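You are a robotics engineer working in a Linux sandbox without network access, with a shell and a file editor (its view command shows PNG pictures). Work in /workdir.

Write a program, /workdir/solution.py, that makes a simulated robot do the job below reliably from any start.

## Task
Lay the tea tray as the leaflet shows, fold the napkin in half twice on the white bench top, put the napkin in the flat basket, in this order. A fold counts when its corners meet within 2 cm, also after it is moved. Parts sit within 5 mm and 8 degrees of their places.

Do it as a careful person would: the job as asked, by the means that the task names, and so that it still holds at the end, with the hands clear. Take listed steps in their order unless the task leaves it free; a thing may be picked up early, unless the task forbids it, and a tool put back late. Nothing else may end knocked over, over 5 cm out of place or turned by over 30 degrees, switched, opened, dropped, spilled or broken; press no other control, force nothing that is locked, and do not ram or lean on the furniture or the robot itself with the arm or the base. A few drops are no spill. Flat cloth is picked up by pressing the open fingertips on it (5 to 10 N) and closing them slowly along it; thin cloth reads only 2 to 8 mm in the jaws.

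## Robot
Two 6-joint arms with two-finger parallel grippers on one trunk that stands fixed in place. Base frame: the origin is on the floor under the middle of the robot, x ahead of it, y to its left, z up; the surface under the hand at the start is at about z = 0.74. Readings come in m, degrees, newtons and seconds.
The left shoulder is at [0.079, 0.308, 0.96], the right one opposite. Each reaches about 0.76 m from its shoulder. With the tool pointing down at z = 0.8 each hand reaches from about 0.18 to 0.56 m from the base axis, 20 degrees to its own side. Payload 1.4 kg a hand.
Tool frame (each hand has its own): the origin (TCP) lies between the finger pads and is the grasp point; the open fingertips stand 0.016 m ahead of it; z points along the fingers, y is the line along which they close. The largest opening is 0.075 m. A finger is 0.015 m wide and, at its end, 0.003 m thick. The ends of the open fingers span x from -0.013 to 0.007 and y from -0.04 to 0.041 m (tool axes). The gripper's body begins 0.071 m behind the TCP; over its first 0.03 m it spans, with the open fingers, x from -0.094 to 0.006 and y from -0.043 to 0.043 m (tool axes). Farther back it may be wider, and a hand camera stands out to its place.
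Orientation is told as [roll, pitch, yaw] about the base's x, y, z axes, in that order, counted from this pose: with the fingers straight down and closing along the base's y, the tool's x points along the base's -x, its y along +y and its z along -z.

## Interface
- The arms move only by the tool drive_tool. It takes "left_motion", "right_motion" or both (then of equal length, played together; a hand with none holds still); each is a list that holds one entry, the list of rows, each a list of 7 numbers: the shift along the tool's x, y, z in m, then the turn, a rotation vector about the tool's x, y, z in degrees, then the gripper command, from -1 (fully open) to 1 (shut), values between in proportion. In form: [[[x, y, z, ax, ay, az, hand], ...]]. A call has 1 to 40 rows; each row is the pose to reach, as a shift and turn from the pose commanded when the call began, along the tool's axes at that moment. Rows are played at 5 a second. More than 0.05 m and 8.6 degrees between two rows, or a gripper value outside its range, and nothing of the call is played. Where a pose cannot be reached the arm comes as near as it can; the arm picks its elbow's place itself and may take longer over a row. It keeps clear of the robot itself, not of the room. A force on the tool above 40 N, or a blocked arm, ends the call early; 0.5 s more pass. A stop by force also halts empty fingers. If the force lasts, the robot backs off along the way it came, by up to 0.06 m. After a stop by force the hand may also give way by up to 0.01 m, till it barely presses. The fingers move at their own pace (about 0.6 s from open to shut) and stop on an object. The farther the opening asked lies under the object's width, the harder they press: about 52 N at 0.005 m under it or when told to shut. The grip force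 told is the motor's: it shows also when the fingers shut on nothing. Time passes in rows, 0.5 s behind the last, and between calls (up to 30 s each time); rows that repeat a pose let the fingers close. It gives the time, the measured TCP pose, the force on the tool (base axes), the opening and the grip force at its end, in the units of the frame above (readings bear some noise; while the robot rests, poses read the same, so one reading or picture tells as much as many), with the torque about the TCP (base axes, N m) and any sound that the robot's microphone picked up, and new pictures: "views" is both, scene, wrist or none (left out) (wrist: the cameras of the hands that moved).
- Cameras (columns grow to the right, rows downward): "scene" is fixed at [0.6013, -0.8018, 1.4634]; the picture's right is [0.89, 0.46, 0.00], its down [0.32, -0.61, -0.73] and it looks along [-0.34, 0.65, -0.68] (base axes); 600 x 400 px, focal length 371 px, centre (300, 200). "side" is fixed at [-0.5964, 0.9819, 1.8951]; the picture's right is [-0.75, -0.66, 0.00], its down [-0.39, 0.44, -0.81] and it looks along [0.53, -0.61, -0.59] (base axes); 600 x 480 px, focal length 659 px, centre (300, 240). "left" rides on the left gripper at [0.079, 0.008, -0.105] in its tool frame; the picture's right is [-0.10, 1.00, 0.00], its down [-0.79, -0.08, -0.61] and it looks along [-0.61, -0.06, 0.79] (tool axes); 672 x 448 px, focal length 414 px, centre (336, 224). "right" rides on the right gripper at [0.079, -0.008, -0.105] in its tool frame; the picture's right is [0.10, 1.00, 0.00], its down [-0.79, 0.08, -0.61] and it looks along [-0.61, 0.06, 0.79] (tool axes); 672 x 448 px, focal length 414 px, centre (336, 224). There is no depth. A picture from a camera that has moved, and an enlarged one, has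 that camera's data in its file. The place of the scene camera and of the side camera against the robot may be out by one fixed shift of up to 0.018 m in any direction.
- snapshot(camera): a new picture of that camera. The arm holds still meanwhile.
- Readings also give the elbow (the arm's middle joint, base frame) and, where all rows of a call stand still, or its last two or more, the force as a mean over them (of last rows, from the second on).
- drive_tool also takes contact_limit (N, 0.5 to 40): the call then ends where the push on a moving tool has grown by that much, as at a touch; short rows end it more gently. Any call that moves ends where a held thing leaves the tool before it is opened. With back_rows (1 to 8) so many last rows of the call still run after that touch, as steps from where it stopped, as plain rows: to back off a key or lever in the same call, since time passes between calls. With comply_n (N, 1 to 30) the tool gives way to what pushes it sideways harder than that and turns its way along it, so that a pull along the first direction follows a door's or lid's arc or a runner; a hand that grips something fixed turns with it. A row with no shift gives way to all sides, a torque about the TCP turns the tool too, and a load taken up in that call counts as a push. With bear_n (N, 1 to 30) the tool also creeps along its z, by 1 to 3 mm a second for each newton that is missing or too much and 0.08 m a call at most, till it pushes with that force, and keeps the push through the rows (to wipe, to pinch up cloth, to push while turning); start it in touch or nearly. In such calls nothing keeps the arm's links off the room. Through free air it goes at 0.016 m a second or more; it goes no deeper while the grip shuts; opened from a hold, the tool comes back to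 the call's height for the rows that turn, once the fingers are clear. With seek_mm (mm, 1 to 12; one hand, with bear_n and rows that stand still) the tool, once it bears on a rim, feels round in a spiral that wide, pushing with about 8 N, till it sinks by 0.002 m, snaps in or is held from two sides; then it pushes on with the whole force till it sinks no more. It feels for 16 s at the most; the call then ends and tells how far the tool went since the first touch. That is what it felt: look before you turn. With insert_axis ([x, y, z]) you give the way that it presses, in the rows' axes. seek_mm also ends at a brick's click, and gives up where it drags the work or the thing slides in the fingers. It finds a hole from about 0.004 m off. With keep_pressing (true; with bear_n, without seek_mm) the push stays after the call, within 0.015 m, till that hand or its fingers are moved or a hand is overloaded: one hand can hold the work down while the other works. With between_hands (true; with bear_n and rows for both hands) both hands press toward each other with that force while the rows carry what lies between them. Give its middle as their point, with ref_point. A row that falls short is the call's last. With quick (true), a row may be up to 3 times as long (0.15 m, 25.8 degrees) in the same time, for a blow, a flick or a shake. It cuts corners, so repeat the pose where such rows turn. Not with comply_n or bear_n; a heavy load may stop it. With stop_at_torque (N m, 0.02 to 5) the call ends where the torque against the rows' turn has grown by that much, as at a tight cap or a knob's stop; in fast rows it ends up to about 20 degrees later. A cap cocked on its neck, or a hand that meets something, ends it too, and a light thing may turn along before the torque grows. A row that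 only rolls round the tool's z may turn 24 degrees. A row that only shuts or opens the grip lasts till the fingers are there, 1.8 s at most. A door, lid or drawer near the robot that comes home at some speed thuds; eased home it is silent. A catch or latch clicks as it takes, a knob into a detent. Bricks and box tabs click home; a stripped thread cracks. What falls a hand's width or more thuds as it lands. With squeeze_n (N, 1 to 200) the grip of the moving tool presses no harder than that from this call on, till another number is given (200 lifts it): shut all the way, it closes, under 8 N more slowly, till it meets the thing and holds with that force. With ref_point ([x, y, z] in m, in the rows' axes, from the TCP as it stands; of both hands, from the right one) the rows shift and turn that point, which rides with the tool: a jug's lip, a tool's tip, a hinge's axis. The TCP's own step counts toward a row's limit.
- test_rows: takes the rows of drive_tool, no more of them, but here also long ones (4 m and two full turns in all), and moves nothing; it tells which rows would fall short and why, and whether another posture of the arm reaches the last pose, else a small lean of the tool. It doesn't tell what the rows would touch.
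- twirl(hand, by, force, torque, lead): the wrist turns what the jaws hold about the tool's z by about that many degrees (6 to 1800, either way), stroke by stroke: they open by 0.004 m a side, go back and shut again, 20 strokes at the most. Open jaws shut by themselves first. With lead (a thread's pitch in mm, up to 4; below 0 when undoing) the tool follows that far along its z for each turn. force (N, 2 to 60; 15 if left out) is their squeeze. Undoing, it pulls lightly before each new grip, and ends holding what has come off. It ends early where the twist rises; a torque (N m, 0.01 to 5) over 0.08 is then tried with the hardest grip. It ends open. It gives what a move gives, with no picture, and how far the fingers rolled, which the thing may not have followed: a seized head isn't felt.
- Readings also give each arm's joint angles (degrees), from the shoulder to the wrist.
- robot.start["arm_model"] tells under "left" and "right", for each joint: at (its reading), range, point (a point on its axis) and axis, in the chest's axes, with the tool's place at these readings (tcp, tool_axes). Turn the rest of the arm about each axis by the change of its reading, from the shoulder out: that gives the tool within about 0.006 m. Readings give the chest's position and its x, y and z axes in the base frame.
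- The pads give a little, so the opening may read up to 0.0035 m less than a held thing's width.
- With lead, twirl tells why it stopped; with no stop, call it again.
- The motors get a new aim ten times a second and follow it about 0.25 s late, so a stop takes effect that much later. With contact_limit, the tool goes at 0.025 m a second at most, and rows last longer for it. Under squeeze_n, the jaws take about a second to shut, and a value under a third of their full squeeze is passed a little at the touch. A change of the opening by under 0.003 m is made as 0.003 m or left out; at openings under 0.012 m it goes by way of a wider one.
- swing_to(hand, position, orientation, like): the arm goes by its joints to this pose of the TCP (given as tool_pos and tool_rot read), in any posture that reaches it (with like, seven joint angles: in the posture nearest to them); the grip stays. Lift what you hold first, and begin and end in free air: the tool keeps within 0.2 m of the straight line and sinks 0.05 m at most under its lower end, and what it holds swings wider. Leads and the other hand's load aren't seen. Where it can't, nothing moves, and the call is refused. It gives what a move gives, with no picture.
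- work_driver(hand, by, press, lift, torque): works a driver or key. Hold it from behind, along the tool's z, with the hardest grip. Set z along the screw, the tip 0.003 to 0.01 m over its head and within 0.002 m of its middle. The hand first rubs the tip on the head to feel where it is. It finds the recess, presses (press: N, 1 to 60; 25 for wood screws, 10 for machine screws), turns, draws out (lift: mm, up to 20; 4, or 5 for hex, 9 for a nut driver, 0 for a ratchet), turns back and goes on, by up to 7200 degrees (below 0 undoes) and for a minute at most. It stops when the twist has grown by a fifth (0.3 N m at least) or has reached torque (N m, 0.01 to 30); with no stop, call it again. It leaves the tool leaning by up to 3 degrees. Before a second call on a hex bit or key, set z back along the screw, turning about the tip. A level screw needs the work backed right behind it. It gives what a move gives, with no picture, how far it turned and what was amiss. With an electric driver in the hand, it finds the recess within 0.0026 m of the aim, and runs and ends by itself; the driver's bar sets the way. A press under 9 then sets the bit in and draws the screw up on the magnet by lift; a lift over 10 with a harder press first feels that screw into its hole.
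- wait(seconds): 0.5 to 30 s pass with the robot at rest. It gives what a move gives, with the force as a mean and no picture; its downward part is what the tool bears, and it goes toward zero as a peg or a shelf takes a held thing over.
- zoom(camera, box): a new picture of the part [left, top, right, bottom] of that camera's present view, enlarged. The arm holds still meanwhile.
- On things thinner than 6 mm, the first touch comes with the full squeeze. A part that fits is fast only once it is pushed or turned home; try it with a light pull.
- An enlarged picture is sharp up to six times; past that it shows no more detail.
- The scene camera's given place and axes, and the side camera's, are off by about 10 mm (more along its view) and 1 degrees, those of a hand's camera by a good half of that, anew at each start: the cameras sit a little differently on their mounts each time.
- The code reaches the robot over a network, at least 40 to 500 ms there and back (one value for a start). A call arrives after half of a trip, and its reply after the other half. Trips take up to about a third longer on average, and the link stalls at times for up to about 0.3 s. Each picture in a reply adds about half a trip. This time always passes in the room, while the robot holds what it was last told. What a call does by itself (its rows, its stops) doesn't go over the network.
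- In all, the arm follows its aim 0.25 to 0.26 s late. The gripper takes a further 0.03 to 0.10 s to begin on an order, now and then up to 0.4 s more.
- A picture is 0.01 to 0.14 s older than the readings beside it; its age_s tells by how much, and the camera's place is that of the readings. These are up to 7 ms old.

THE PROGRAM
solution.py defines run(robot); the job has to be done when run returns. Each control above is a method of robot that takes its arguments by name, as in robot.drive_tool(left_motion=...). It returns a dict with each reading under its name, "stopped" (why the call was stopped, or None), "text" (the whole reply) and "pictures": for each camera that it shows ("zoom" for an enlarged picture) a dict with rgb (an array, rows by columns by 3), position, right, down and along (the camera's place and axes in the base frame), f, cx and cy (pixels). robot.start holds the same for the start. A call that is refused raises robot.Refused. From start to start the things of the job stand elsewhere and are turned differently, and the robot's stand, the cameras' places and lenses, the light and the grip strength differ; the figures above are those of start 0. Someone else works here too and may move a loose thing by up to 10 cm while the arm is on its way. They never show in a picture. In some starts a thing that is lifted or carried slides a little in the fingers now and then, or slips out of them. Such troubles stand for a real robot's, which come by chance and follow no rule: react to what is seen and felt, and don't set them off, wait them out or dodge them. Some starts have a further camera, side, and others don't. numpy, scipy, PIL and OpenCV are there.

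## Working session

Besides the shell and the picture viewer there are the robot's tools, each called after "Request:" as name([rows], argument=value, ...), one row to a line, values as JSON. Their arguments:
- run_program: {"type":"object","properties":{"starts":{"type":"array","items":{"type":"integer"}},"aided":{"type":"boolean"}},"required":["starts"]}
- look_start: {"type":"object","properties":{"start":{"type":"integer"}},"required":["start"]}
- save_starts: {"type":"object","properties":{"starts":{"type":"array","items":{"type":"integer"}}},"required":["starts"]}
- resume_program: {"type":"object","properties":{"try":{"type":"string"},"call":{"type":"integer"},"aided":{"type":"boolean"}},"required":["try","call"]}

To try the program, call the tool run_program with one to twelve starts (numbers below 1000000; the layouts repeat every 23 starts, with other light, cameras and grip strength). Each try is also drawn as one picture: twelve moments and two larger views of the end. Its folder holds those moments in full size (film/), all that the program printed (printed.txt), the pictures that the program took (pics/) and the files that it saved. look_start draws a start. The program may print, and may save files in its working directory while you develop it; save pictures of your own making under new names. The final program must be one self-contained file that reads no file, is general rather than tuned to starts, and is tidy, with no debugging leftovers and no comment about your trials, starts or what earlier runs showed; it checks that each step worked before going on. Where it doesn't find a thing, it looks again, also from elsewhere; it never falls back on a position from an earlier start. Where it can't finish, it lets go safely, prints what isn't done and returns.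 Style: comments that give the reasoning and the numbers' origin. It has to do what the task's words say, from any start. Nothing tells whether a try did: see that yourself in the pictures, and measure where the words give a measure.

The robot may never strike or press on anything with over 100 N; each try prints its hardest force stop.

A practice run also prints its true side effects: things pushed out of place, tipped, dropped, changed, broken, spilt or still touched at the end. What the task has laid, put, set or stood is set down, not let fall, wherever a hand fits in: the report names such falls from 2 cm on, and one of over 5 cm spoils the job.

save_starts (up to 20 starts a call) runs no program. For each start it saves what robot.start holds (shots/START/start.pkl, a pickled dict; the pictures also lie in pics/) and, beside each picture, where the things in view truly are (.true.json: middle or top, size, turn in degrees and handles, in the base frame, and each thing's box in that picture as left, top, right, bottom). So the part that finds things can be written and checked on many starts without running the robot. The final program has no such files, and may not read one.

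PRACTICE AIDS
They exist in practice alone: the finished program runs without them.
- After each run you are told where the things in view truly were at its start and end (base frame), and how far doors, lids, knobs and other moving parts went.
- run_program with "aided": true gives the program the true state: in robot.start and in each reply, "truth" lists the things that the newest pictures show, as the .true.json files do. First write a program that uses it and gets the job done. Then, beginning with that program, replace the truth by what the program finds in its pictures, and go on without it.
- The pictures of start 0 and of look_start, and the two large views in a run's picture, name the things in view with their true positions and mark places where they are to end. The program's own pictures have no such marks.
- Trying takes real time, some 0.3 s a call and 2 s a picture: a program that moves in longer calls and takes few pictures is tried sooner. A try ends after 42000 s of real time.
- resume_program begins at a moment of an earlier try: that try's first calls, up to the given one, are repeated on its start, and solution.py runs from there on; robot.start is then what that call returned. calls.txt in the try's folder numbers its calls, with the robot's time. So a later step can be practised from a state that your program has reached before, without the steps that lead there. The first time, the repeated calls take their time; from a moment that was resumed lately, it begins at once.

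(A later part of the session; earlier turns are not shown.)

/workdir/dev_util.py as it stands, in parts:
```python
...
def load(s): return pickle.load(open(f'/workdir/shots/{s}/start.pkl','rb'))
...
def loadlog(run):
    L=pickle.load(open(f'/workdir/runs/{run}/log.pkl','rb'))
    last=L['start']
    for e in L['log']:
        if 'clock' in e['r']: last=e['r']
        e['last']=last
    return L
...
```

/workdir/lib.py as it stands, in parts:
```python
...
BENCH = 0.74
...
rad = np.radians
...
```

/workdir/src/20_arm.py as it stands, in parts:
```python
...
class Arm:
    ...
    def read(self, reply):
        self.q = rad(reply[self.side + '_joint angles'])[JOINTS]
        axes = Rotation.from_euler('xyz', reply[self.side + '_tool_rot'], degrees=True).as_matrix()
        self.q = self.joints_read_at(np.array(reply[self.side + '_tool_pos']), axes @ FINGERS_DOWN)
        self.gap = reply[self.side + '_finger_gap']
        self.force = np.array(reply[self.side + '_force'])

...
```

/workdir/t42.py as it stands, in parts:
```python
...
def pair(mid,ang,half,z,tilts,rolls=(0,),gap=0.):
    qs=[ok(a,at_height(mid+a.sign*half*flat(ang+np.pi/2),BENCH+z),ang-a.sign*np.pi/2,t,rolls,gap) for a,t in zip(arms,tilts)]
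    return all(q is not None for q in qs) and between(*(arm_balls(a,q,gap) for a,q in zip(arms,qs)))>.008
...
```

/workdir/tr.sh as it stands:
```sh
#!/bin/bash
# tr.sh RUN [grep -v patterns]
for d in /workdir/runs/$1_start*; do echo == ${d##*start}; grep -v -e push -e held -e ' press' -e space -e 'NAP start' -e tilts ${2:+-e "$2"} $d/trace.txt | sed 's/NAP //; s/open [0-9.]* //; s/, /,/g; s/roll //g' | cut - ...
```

```bash
cd /workdir && cat t42.py; cat dev_util.py | head -40; which gcc cc g++ clang tcc; python3 -c "import numba" ; python3 -c "
import pickle
s=pickle.load(open('shots/0/start.pkl','rb')); print(s['arm_model']['left']['range'])"; cat seq.py; ./tr.sh 022 | cut -c1-130 | head -50
```

```text
import sys; from fake import *
exec(open('solution.py').read().replace("open('trace.txt','w',buffering=1)","None"))
st=load(8); arms=Arm(st,'left'),Arm(st,'right')
c=CALS['100']
for a in arms:
    o,sh,m,r=map(np.array,c[a.side]); a.offset,a.shift,a.mount,a.mount_axes=o,sh,m,turn(r)
class B: pass
B.arms=arms; B.other=lambda a: arms[a is arms[0]]
room=Room(B); room.unknown=0; room.leaflet=Leaflet([.69,0,BENCH],0.,1.)
G={a:room.gauge(a,alone=True) for a in arms}
def ok(arm,tips,yaw,tilt,rolls=(0,),gap=0.):
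    for roll in rolls:
        q=Pinch(arm,tips,yaw,1,rad(tilt),rad(roll)).posture()
        if q is not None and q[2]>rad(38) and abs(q[5])<rad(114) and G[arm](q,gap)>.003: return q
def pair(mid,ang,half,z,tilts,rolls=(0,),gap=0.):
    qs=[ok(a,at_height(mid+a.sign*half*flat(ang+np.pi/2),BENCH+z),ang-a.sign*np.pi/2,t,rolls,gap) for a,t in zip(arms,tilts)]
    return all(q is not None for q in qs) and between(*(arm_balls(a,q,gap) for a,q in zip(arms,qs)))>.008
for y0 in (-.16,-.06,0,.1):
  for al in (-60,-50,-40,-30,30,40,50,60):
    s=''
    for x in np.arange(.31,.43,.02):
        mid=np.array([x,y0,BENCH]); ang=rad(al); n=flat(ang); r=''
        for d in(1,-1):
            end=mid+d*.057*n
            r+='+-'[d<0] if any(pair(end,ang,.117,.008,t) and pair(end-d*.167*n,ang,.117,.147,t,(0,15,-15,30,-30)) for t in product((0,12,24),repeat=2)) else '.'
        r+='2' if any(pair(mid,ang-np.sign(al)*np.pi/2,.052,0.001,t,gap=.055) for t in product((16,24,32,40),repeat=2) if sum(t)>=56) else '.'
        s+=' '+r
    print(y0,'%4d'%al,s)
import pickle, json, numpy as np, cv2
from PIL import Image
def load(s): return pickle.load(open(f'/workdir/shots/{s}/start.pkl','rb'))
def truth(s):
    import glob
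    out=[]
    for f in glob.glob(f'/workdir/shots/{s}/pics/*.true.json'):
        for t in json.load(open(f))['things']:
            key=(t['name'],tuple(t.get('centre',t.get('top'))))
            if key not in [k for k,_ in out]: out.append((key,t))
    return [t for _,t in out]
def sheet(ims,cols,path,labels=None):
    h=max(i.shape[0] for i in ims); w=max(i.shape[1] for i in ims)
    rows=(len(ims)+cols-1)//cols
    S=np.zeros((rows*h,cols*w,3),np.uint8)
    for k,i in enumerate(ims):
        i=np.ascontiguousarray(i).copy()
        if i.ndim==2: i=np.dstack([i]*3)
        if labels: cv2.putText(i,str(labels[k]),(4,16),0,0.55,(255,255,0),2)
        S[k//cols*h:k//cols*h+i.shape[0],k%cols*w:k%cols*w+i.shape[1]]=i
    Image.fromarray(S).save(path)
def loadlog(run):
    L=pickle.load(open(f'/workdir/runs/{run}/log.pkl','rb'))
    last=L['start']
    for e in L['log']:
        if 'clock' in e['r']: last=e['r']
        e['last']=last
    return L
def pic(e):
    c,p=next(iter(e['r']['pictures'].items()))
    return dict(p,rgb=cv2.imdecode(p['png'],1))
[[-148.0, 173.0], [-88.0, 118.0], [0.0, 0.0], [2.0, 175.0], [-88.0, 88.0], [2.0, 178.0], [-118.0, 118.0]]
import sys
from dev_util import *
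# seq.py cols scale tag run:start,...  all pictures of a tag ; optional slice a:b
cols=int(sys.argv[1]); sc=float(sys.argv[2]); ims=[];lab=[]
for spec in sys.argv[3:]:
    run,starts,tag,*sl=spec.split('/')
    for s in starts.split(','):
        L=loadlog(f'{run}_start{s}'); es=[e for e in L['log'] if e['r'].get('pictures') and e['tag']==tag]
        if sl: es=[es[int(i)] for i in sl[0].split(',') if -len(es)<=int(i)<len(es)]
        for e in es:
            im=pic(e)['rgb']
            if e['args'].get('camera') in('left','right'): im=im[::-1,::-1]
            ims.append(cv2.resize(im,(int(672*sc),int(448*sc)),interpolation=cv2.INTER_AREA)); lab.append(f"{s} {e['n']} {e['args'].get('camera','')[:1]}")
sheet(ims,cols,'v/a.png',lab)
== 100
15 shut l 8 [1.4,2.7,0.8] 0.5 10.2 0.0022 r 8 [-1.6,0.5,-2.6] 0.6 8.2 0.0022
15 clock 38.8
17 up [0.0022,0.0022]
20 hang top 272 x [17,-6] [-3,-3] y [2,298] [22,295] max 380 z [241,239,9,13]
23 turn top 81 x [-193,0] [-195,-3] y [5,300] [7,303] max 365 z [46,48,1,1]
23 landed [4.5,-0.75,0.] -1.3234294612547879
24 near top 56 x [-74,2] [-74,2] y [19,302] [19,302] max 314 z [18,21,1,1]
26 slid [0.,-0.5,0.]
27 laid top 31 x [-55,2] [-36,-3] y [27,298] [8,303] max 307 z [2,2,1,1]
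29 down l 8 [0.4,0.8,2.8] 0.1 8.8 0.0022 r 8 [-0.9,-0.1,1.9] 0.2 9.1 0.0022
32 open l 8 [2.5,14.3,4.1] 2.4 6.2 0.0551 r 8 [-2.6,9.2,3.4] 2.3 5.0 0.0553
32 open top 30 x [-35,-4] [-35,-3] y [24,290] [24,289] max 298 z [0,8,1,1]
37 FOLD1 top 29 x [-30,-3] [-28,0] y [27,297] [25,294] max 302 z [2,2,1,1]
== 101
15 shut l 0 [0.8,-0.6,0.8] -0.0 10.5 0.0018 r 8 [0.3,0.6,-4.] -0.1 11.3 0.0018
15 clock 25.5
17 up [0.0018,0.0018]
20 hang top 276 x [14,-12] [16,-13] y [3,300] [1,301] max 379 z [233,241,18,9]
23 turn top 84 x [-190,-6] [-182,-15] y [-5,293] [-13,302] max 357 z [43,49,1,1]
23 landed [17.5,-14.25,0.] 2.464852917991231
24 near top 60 x [-74,0] [-83,-3] y [-16,299] [-7,302] max 313 z [15,24,1,1]
26 slid [0.,0.,0.]
27 laid top 27 x [-47,1] [-37,-5] y [-7,296] [-17,302] max 302 z [1,2,1,1]
29 down l 8 [-0.2,-0.6,2.9] -0.0 8.6 0.0018 r 8 [-1.,1.7,2.] 0.8 6.6 0.0018
32 open l 8 [1.4,9.7,4.2] 1.7 4.3 0.0552 r 8 [-1.,12.8,3.8] 2.8 6.2 0.0552
32 open top 20 x [-26,1] [-36,-1] y [-7,296] [3,298] max 298 z [1,2,1,1]
37 FOLD1 top 21 x [-23,0] [-31,-2] y [1,297] [9,299] max 300 z [3,2,1,1]
== 102
15 shut l 8 [1.7,3.4,2.1] 0.8 12.1 0.0021 r 8 [-1.4,2.8,-1.5] 0.4 9.3 0.0018
15 clock 26.3
17 up [0.0018,0.0018]
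20 hang top 272 x [-34,-14] [0,-1] y [11,298] [-23,285] max 385 z [252,240,9,15]
23 turn top 81 x [-197,-3] [-187,-5] y [12,300] [2,302] max 368 z [59,51,1,1]
23 landed [10.,-0.25,0.] -0.3794367014189795
24 near top 57 x [-83,-2] [-77,-6] y [11,298] [5,302] max 318 z [34,24,1,1]
26 slid [-0.5,0.,0.]
27 laid top 26 x [-60,-2] [-48,-5] y [20,299] [8,302] max 311 z [2,2,1,1]
29 down l 8 [-0.,-0.9,-0.1] -0.2 0.9 0.0018 r 8 [-0.5,-1.3,-1.4] -0.3 2.5 0.0018
32 open l 8 [-2.5,0.9,-0.9] 0.2 -0.4 0.0552 r 8 [2.2,-1.4,-0.9] -0.2 0.4 0.0552
32 open top 19 x [-15,-4] [-14,-8] y [-2,298] [-3,302] max 306 z [1,2,1,1]
37 FOLD1 top 19 x [-14,-3] [-14,-8] y [-3,297] [-3,302] max 305 z [2,2,1,1]
== 103
16 shut l 8 [1.4,1.,1.] 0.0 12.5 0.0023 r 8 [1.4,2.4,-2.] 0.5 9.2 0.002
16 clock 30.4
18 up [0.0023,0.002]
21 hang top 272 x [-33,-5] [-3,0] y [14,295] [-16,290] max 383 z [253,239,8,16]
24 turn top 83 x [-191,6] [-187,1] y [16,297] [12,302] max 363 z [58,51,1,1]
24 landed [8.,5.75,0.] -2.275456438254205
25 near top 58 x [-81,2] [-75,-3] y [21,297] [15,302] max 317 z [37,24,1,1]which: no gcc in (/usr/local/sbin:/usr/local/bin:/usr/sbin:/usr/bin:/sbin:/bin)
which: no cc in (/usr/local/sbin:/usr/local/bin:/usr/sbin:/usr/bin:/sbin:/bin)
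which: no g++ in (/usr/local/sbin:/usr/local/bin:/usr/sbin:/usr/bin:/sbin:/bin)
which: no clang in (/usr/local/sbin:/usr/local/bin:/usr/sbin:/usr/bin:/sbin:/bin)
which: no tcc in (/usr/local/sbin:/usr/local/bin:/usr/sbin:/usr/bin:/sbin:/bin)
Traceback (most recent call last):
  File "<string>", line 1, in <module>
    import numba
ModuleNotFoundError: No module named 'numba'
```

```bash
cd /workdir && cat > t43.py <<'E'
exec(open('t42.py').read().split('for y0')[0])
import sys
# end pick-up: hands' line turned by ang from the y axis, middle at (x,y); prints least tilt sum or '.'
T=sorted((t for t in product((8,16,24,32,40),repeat=2) if sum(t)>=48),key=lambda t:max(t)+sum(t)/100)
for al in (0,-30,-40,-50,-60):
    print('line turned',al,'  columns y=',np.arange(.15,-.26,-.05).round(2))
    for x in np.arange(.50,.25,-.04):
        s=''
        for y in np.arange(.15,-.26,-.05):
            t=next((t for t in T if pair(np.array([x,y,BENCH]),rad(al),.058,0.001,t,gap=.045)),None)
            s+=' %5s'%('%d/%d'%t if t else '.')
        print('%.2f'%x,s)
E
time python3 t43.py
```

```text
line turned 0   columns y= [ 0.15  0.1   0.05 -0.   -0.05 -0.1  -0.15 -0.2  -0.25]
0.50  16/32 24/24 24/24 24/24 24/24 32/16  40/8     .     .
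0.46  24/24 24/24 24/24 24/24 24/24 24/24 32/16  40/8     .
0.42  24/24 24/24 24/24 24/24 24/24 24/24 24/24 32/16  40/8
0.38  24/24 24/24 24/24 24/24 24/24 24/24 24/24 24/24 32/16
0.34  24/24 24/24 24/24 24/24 24/24 24/24 24/24 24/24 24/24
0.30  24/24 24/24 24/24 24/32 24/24 24/24 24/24 24/24 24/24
0.26  24/24 24/24 24/32 24/32 24/32 24/24 24/24 24/24 24/24
line turned -30   columns y= [ 0.15  0.1   0.05 -0.   -0.05 -0.1  -0.15 -0.2  -0.25]
0.50  16/32 24/24  8/40     .     .     .     .     .     .
0.46  16/32 24/24 24/24 24/24     .     .     .     .     .
0.42  24/24 24/24 24/24 24/24 24/24 24/24     .     .     .
0.38  24/24 24/24 24/24 24/24 24/24 24/24 24/24     .     .
0.34  24/24 24/24 24/24 24/24 24/24 24/24 24/24 32/16     .
0.30  24/24 24/24 24/24 24/24 24/24 24/24 24/24 24/24  40/8
0.26      .     . 32/16 32/16 32/16 32/16 32/16 32/16 32/16
line turned -40   columns y= [ 0.15  0.1   0.05 -0.   -0.05 -0.1  -0.15 -0.2  -0.25]
0.50      .  8/40     .     .     .     .     .     .     .
0.46      .  8/40 24/24 16/32     .     .     .     .     .
0.42      . 16/32 24/24 24/24 24/24     .     .     .     .
0.38   8/40 16/32 24/24 24/24 24/24 24/24     .     .     .
0.34   8/40 24/24 24/24 24/24 24/24 24/24 24/24     .     .
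0.30  16/32 24/24 24/24 24/24 24/24 24/24 24/24 24/24     .
0.26      .     .     .     .     .     .     .     .     .
line turned -50   columns y= [ 0.15  0.1   0.05 -0.   -0.05 -0.1  -0.15 -0.2  -0.25]
0.50      .     .     .     .     .     .     .     .     .
0.46      .     .     .     .     .     .     .     .     .
0.42      .     .  8/40 16/32  8/40     .     .     .     .
0.38      .     . 16/32 24/24 24/24  8/40     .     .     .
0.34      .  8/40 16/32 24/24 24/24 24/24     .     .     .
0.30      .     .     . 32/16 32/16 32/16 32/16     .     .
0.26      .     .     .     .     .     .     .     .     .
line turned -60   columns y= [ 0.15  0.1   0.05 -0.   -0.05 -0.1  -0.15 -0.2  -0.25]
0.50      .     .     .     .     .     .     .     .     .
0.46      .     .     .     .     .     .     .     .     .
0.42      .     .     .     .     .     .     .     .     .
0.38      .     .     .     . 16/32     .     .     .     .
0.34      .     .     .     . 16/32 24/24     .     .     .
0.30      .     .     .     .     .     .     .     .     .
0.26      .     .     .     .     .     .     .     .     .
real	0m20.660s
user	0m19.089s
sys	0m0.258s
```

```bash
cd /workdir && grep -l halt runs/02*/trace.txt; grep -h -e halt -e stopped runs/02*/trace.txt | cut -c1-170 | head; grep -n -e "^TRAY_" -e "^BASKET_" src/*.py; cat t31.py fake.py | cut -c1-220; sed -n 1,120p src/30_view.py
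```

```text
runs/020_start100/trace.txt
runs/020_start101/trace.txt
runs/020_start103/trace.txt
runs/022_start108/trace.txt
13 halt l 8 [-1.1,-2.2,1.4] roll -0.5 0.4 0.0056 r 8 [0.1,-0.4,-2.2] roll 0.2 1.7 0.0068
48 halt r 0 [-0.8,-2.3,-2.6] roll -0.6 0.7 0.0176
11 halt l 0 [-1.4,-1.6,2.7] roll -0.5 -0.3 0.0301 r 8 [0.2,-2.2,-3.6] roll -0.5 0.4 0.0297
13 halt l 0 [0.6,0.2,2.6] roll 0.0 -0.9 0.0055 r 8 [-3.4,-3.3,-3.1] roll -0.7 0.9 0.0115
15 halt l 0 [-0.8,-1.1,2.6] roll -0.4 -0.5 0.0039 r 8 [0.2,-0.5,-2.1] roll -0.1 -0.3 0.0032
107 halt r 0 [-0.9,-4.,-3.3] roll -0.5 0.8 0.0097
47 halt r 0 [0.1,-1.3,-2.6] roll 0.2 1.2 0.0062
7 GAVE UP the right arm was stopped on its way
14 halt l 8 [-1.6,-3.1,2.5] roll -0.7 0.6 0.0138 r 8 [-0.4,0.2,-0.2] roll 0.3 1.3 0.013
src/35_calibrate.py:15:TRAY_FLOOR, TRAY_RIM = BENCH + 0.008, BENCH + 0.016
src/35_calibrate.py:16:TRAY_HALF = np.array([0.12, 0.10])
src/35_calibrate.py:17:BASKET_HALF, BASKET_FLOOR, BASKET_RIM = 0.0955, BENCH + 0.004, BENCH + 0.028
# dry run of the napkin experiment with a kinematic stand-in
import sys,os; from fake import *
src=open('solution.py').read().replace("open('trace.txt','w',buffering=1)","open('/dev/null' if len(sys.argv)<3 else '/dev/stdout','w',buffering=1)")
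G={}; exec(src,G)
class FB(G['Body']):
    def __init__(s,r): s.left,s.right=s.arms=G['Arm'](r.start,'left'),G['Arm'](r.start,'right'); s.n=0; s.worst=1
    def play(s,tracks,gaps=None,pushes=0,**o):
        n=len(next(iter(tracks.values()))); s.n+=n+3
        for i in range(n):
            for a,t in tracks.items(): a.q=a.goal=np.array(t[i])
            (c,r),(c2,r2)=(G['arm_balls'](a,a.q,.02) for a in s.arms); v=(cdist(c,c2)-r[:,None]-r2).min(); s.worst=min(s.worst,v)
            if v<0 and i==n-1: import traceback; print("CLASH",round(v,3),[f.name+":"+str(f.lineno) for f in traceback.extract_stack()[1:-1]])
        for a in tracks:
            if gaps and a in gaps: a.jaws=np.ravel(gaps[a])[-1]; a.gap=max(a.jaws,.006)
        return True
    def look(s,arm): return arm.pose()
    def renew_aim(s,arm): pass
    def settle(s,*a,**k): pass
    def take(s,r): pass
G['Body']=FB; G['shot']=lambda *a:None; G['save_room']=lambda r,room: print(' rows',room.body.n,'arms apart',round(room.body.worst,3))
def fake_find(room,spot,level=0):
    k=fake_find.k; fake_find.k+=1; c=G['Cloth'].__new__(G['Cloth']); h=np.array([(.152,.152),(.078,.15),(.078,.078)][k]); t=np.linspace(-1,1,100)
    sq=np.vstack([np.c_[t,0*t+s][:,::w] for s in(-1,1) for w in(-1,1)])*h; c.middle=at_height(spot,BENCH); c.axes=np.eye(3); c.size=2*h; c.outline=np.insert(sq@c.axes[:2,:2].T+spot[:2],2,BENCH,axis=1); return c
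G['find_napkin']=fake_find; nap0=G['nap']
fold0=G['fold']; last=[None]
def fold1(room,robot,centre,ang0,half,middle,ang,d,*a,**k):
    fold0(room,robot,centre,ang0,half,middle,ang,d,*a,**k); last[0]=middle,ang,d
G['fold']=fold1
def fake_nap(robot,label=''):
    C=nap0(robot,label).copy()
    if label in('FOLD1','FOLD2'):
        m,ang,d=last[0]; C=m-.074*d*G['flat'](ang)+np.outer([1,-1,-1,1],G['flat'](ang+np.pi/2))*(.152 if label=='FOLD1' else 0)
    return C
G['nap']=fake_nap
for n in (sys.argv[1].split(',')):
    class R: start=dict(load(int(n)%23),truth=truth(int(n)%23)); Refused=Exception; wait=lambda **k:{}
    fake_find.k=1; G['os'].getcwd=lambda:'start'+n; print(n,end=' '); G['run'](R)
"""kinematic stand-in for the robot, to test planning offline"""
from dev_util import *
from lib import *
import time
class FakeBody(Body):
    def __init__(s,start):
        s.left,s.right=s.arms=Arm(start,'left'),Arm(start,'right'); s.n=0
    def play(s,tracks,gaps=None,**o):
        for a,t in tracks.items():
            s.n+=len(t); a.q=a.goal=np.array(t[-1]); 
            if gaps and a in gaps: a.jaws=a.gap=np.ravel(gaps[a])[-1]
        return True
    def look(s,arm): return arm.pose()
    def renew_aim(s,arm): pass
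    def settle(s,*a,**k): pass
if __name__=='__main__':
  for n in (0,6,11,17):
    B=FakeBody(load(n)); room=Room(B); T={t['name']:t for t in truth(n)}; t0=time.time()
    def sh(vs): print(' '.join('-' if v is None else '(%.2f %.2f %.2f|%d %d)'%(*v[0],np.degrees(heading(v[1][:,1]))-90,np.degrees(np.arccos(-v[1][2,2]))) for v in vs),B.n,round(time.time()-t0,1))
    for arm,nm in ((B.left,'tea tray'),(B.right,'flat basket')):
        room.park(B.other(arm))
        if n==0: sh(overview(room,arm,OVERVIEW))
        sh([room.peer(arm,np.array(T[nm]['centre']),*l) for l in ROUND_LOOKS])
    sh([room.peer(arm,np.array(T['tea tray']['centre']),*l) for l in SIDE_LOOKS])
# ---------------------------------------------------------------- pictures

class View:
    """A hand camera's picture; its pose follows the arm's calibration."""

    def __init__(self, picture, arm):
        self.rgb = np.asarray(picture['rgb'])[..., :3]
        self.f, self.centre = picture['f'], np.array([picture['cx'], picture['cy']])
        self.size = np.array(self.rgb.shape[1::-1])
        self.place = np.array(picture['position'], float)
        self.axes = squared_up(np.array([picture['right'], picture['down'], picture['along']]).T)
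        self.arm, self.tints = arm, {}
        tool = self.axes @ turn(MOUNTS[arm.side][1]).T
        self.q, self.gap = arm.joints_read_at(self.place - tool @ MOUNTS[arm.side][0], tool), arm.gap
        self.recalibrate()

    def recalibrate(self):
        place, axes = self.arm.pose(self.q)
        self.place, self.axes = place + axes @ self.arm.mount, axes @ self.arm.mount_axes

    def moved(self, place, axes):
        """The same picture, taken for one from another camera pose."""
        other = copy(self)
        other.place, other.axes, other.colour = place, axes, self.colour
        return other

    def without(self, parts):
        """The same picture with these parts, and 6 pixels round them, counted as hidden."""
        other = self.moved(self.place, self.axes)
        other.clear = self.clear.copy()
        for part in parts:
            other.clear[cv2.dilate(part.mask(self), np.ones((13, 13))) > 0] = 0
        return other

    def changed(self, change):
        return self.moved(self.place + change[:3], turn(change[3:]) @ self.axes)

    def pixels(self, points):
        local = (np.asarray(points) - self.place) @ self.axes
        return self.centre + self.f * local[..., :2] / np.maximum(local[..., 2:], 1e-3)

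    def edge(self, points, ways, outward):
        """Pixels of points on edges that run along `ways`, and the edges' outward normals in the picture."""
        pixels = self.pixels(points)
        normals = unit(self.pixels(points + 1e-4 * ways) - pixels + 1e-12)[:, ::-1] * [1, -1]
        return pixels, normals * np.sign(((self.pixels(points + 1e-4 * outward) - pixels) * normals).sum(axis=1))[:, None]

    def rays(self, pixels):
        local = (np.asarray(pixels, float) - self.centre) / self.f
        return np.concatenate([local, np.ones_like(local[..., :1])], axis=-1) @ self.axes.T

    def on_level(self, pixels, z):
        rays = self.rays(pixels)
        return self.place + rays * (z - self.place[2]) / np.minimum(rays[..., 2:], -1e-3)

    def inside(self, pixels, margin=2):
        return ((pixels > margin) & (pixels < self.size - margin)).all(axis=-1)

    @cached_property
    def clear(self):
        """1 where the picture shows the room, 0 where the camera's own gripper is in the way."""
        mask = np.ones(self.rgb.shape[:2], np.uint8)
        outlines = finger_pixels(self, self.arm.mount, self.arm.mount_axes, FINGER_SHADOW)
        for outline in outlines:
            cv2.fillPoly(mask, [np.round(outline).astype(np.int32)], 0)
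        mask[int(outlines[:, 0, 1].min()) - 45:] = 0
        return cv2.erode(mask, np.ones((5, 5), np.uint8)).astype(np.float32)

    def shows(self, pixels, margin=2):
        return self.inside(pixels, margin) & (sample(self.clear, pixels) > 0.99)

    @cached_property
    def colour(self):
        """The picture with its cast and exposure taken out: the white bench is about (1, 1, 1)."""
        rgb = self.rgb.astype(np.float32) + 2
        pixels = grid_over([2, 2], self.size, 4)
        spots = self.on_level(pixels, BENCH)
        on_bench = (spots[..., 0] > 0.2) & (spots[..., 0] < 0.85) & (abs(spots[..., 1]) < 0.75) & self.shows(pixels)
        some = sample(rgb, pixels)[on_bench]
        grey = some[(some.min(axis=1) > 0.8 * some.max(axis=1)) & (some[:, 1] > 0.45 * self.arm.white[1])]
        if len(grey) > 500:
            self.arm.white = np.median(grey[grey[:, 1] >= np.percentile(grey[:, 1], 50)], axis=0)
        return rgb / self.arm.white

    def from_above(self, image, grid, z):
        """An image of this view, redrawn on a grid of places (..., 2) at height z; 0 where unseen."""
        pixels = self.pixels(np.concatenate([grid, np.full(grid.shape[:-1] + (1,), z)], axis=-1))
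        return sample(image * self.clear, pixels) * self.inside(pixels)


def grid_over(low, high, step):
    return np.stack(np.meshgrid(np.arange(low[0], high[0], step), np.arange(low[1], high[1], step),
                                indexing='ij'), axis=-1)


def ramp(values, zero, one):
    return np.clip((values - zero) / (one - zero), 0, 1).astype(np.float32)


def sample(image, pixels):
    """Image values at sub-pixel places; the last axis is the colour, if there is one."""
    where = np.asarray(pixels, np.float32).reshape(-1, pixels.shape[-2], 2) - 0.5
    values = cv2.remap(image, where, None, cv2.INTER_LINEAR, borderMode=cv2.BORDER_REPLICATE)
    return values.reshape(pixels.shape[:-1] + image.shape[2:])


def peak_of(curves):
    """Sub-sample place and height of each row's highest point."""
    rows = np.arange(len(curves))
    best = curves[:, 1:-1].argmax(axis=1) + 1
    a, b, c = curves[rows, best - 1], curves[rows, best], curves[rows, best + 1]
    return best + np.clip(0.5 * (a - c) / np.minimum(a - 2 * b + c, -1e-9), -0.5, 0.5), b


def across(pixels, normals, reach):
    """Half-pixel steps along the normals, and the places that they lead to."""
    steps = np.arange(-reach, reach + 0.25, 0.5)
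    return steps, pixels[:, None] + normals[:, None] * steps[:, None]
```

```bash
cd /workdir && python3 - <<'E'
from dev_util import *
for r in ('020_start100','020_start101','020_start103','022_start108'):
    L=loadlog(r)
    for e in L['log']:
        if e['r'].get('stopped'):
            rows=next(v for k,v in e['args'].items() if 'motion' in k)[0]
            print(r,e['n'],e['r']['stopped'],'|',[round((1-x[6])*37.5) for x in rows],{k:v for k,v in e['args'].items() if 'motion' not in k},[l for l in e['r']['text'].split('\n') if not l.startswith(('left_','right_','chest','clock'))][:1])
L=loadlog('023_start102'); last=0
for e in L['log'][8:18]:
    if 'clock' in e['r']:
        rows=next(v for k,v in e['args'].items() if 'motion' in k)[0]
        print(e['n'],round(e['r']['clock']-last,2),[round((1-x[6])*37.5) for x in rows],{k:v for k,v in e['args'].items() if 'motion' not in k}); last=e['r']['clock']
E
```

```text
020_start100 13 stopped in row 12 (right hand): the held thing left the tool; the commanded pose is now the measured one | [51, 47, 43, 39, 35, 31, 27, 23, 19, 15, 11, 7, 3, 0, 0] {'squeeze_n': 200} ["left joints allow a turn about the tool's z of: [60.0, -180.0]"]
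020_start100 48 stopped in row 9 (right hand): the held thing left the tool; the commanded pose is now the measured one | [51, 47, 43, 39, 35, 31, 27, 23, 19, 15, 11, 7, 3, 0, 0] {'squeeze_n': 200} ["right joints allow a turn about the tool's z of: [70.0, -170.0]"]
020_start101 11 stopped in row 4 (left hand): the held thing left the tool; the commanded pose is now the measured one | [41, 37, 33, 29, 25, 21, 17, 13, 9, 5, 0, 0] {'squeeze_n': 200} ["left joints allow a turn about the tool's z of: [40.0, -160.0]"]
020_start101 13 stopped in row 6 (left hand): the held thing left the tool; the commanded pose is now the measured one | [26, 22, 18, 14, 10, 6, 2, 0, 0] {'squeeze_n': 200} ["left joints allow a turn about the tool's z of: [80.0, -160.0]"]
020_start101 15 stopped in row 2 (right hand): the held thing left the tool; the commanded pose is now the measured one | [7, 3, 0, 0] {'squeeze_n': 200} ["left joints allow a turn about the tool's z of: [80.0, -160.0]"]
020_start101 107 stopped in row 9 (right hand): the held thing left the tool; the commanded pose is now the measured one | [41, 37, 33, 29, 25, 21, 17, 13, 9, 5, 0, 0] {'squeeze_n': 200} ["right joints allow a turn about the tool's z of: [130.0, -110.0]"]
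020_start103 47 stopped in row 12 (right hand): the held thing left the tool; the commanded pose is now the measured one | [51, 47, 43, 39, 35, 31, 27, 23, 19, 15, 11, 7, 3, 0, 0] {'squeeze_n': 200} ["right joints allow a turn about the tool's z of: [80.0, -160.0]"]
022_start108 14 stopped in row 4 (left hand): the held thing left the tool; the commanded pose is now the measured one | [37, 29, 21, 13, 5, 0, 0] {} ["left joints allow a turn about the tool's z of: [30.0, -170.0]"]
9 15.1 [55] {}
10 0.9 [55] {}
11 1.8 [55, 55, 55, 55, 55] {}
12 1.5 [55, 55, 55, 55] {'squeeze_n': 200}
13 1.4 [55, 55, 55] {}
14 3.7 [0] {'squeeze_n': 30}
15 1.2 [0, 0] {'squeeze_n': 200}
16 1.3 [0, 0, 0] {}
17 1.8 [0, 0, 0, 0, 0] {}
```

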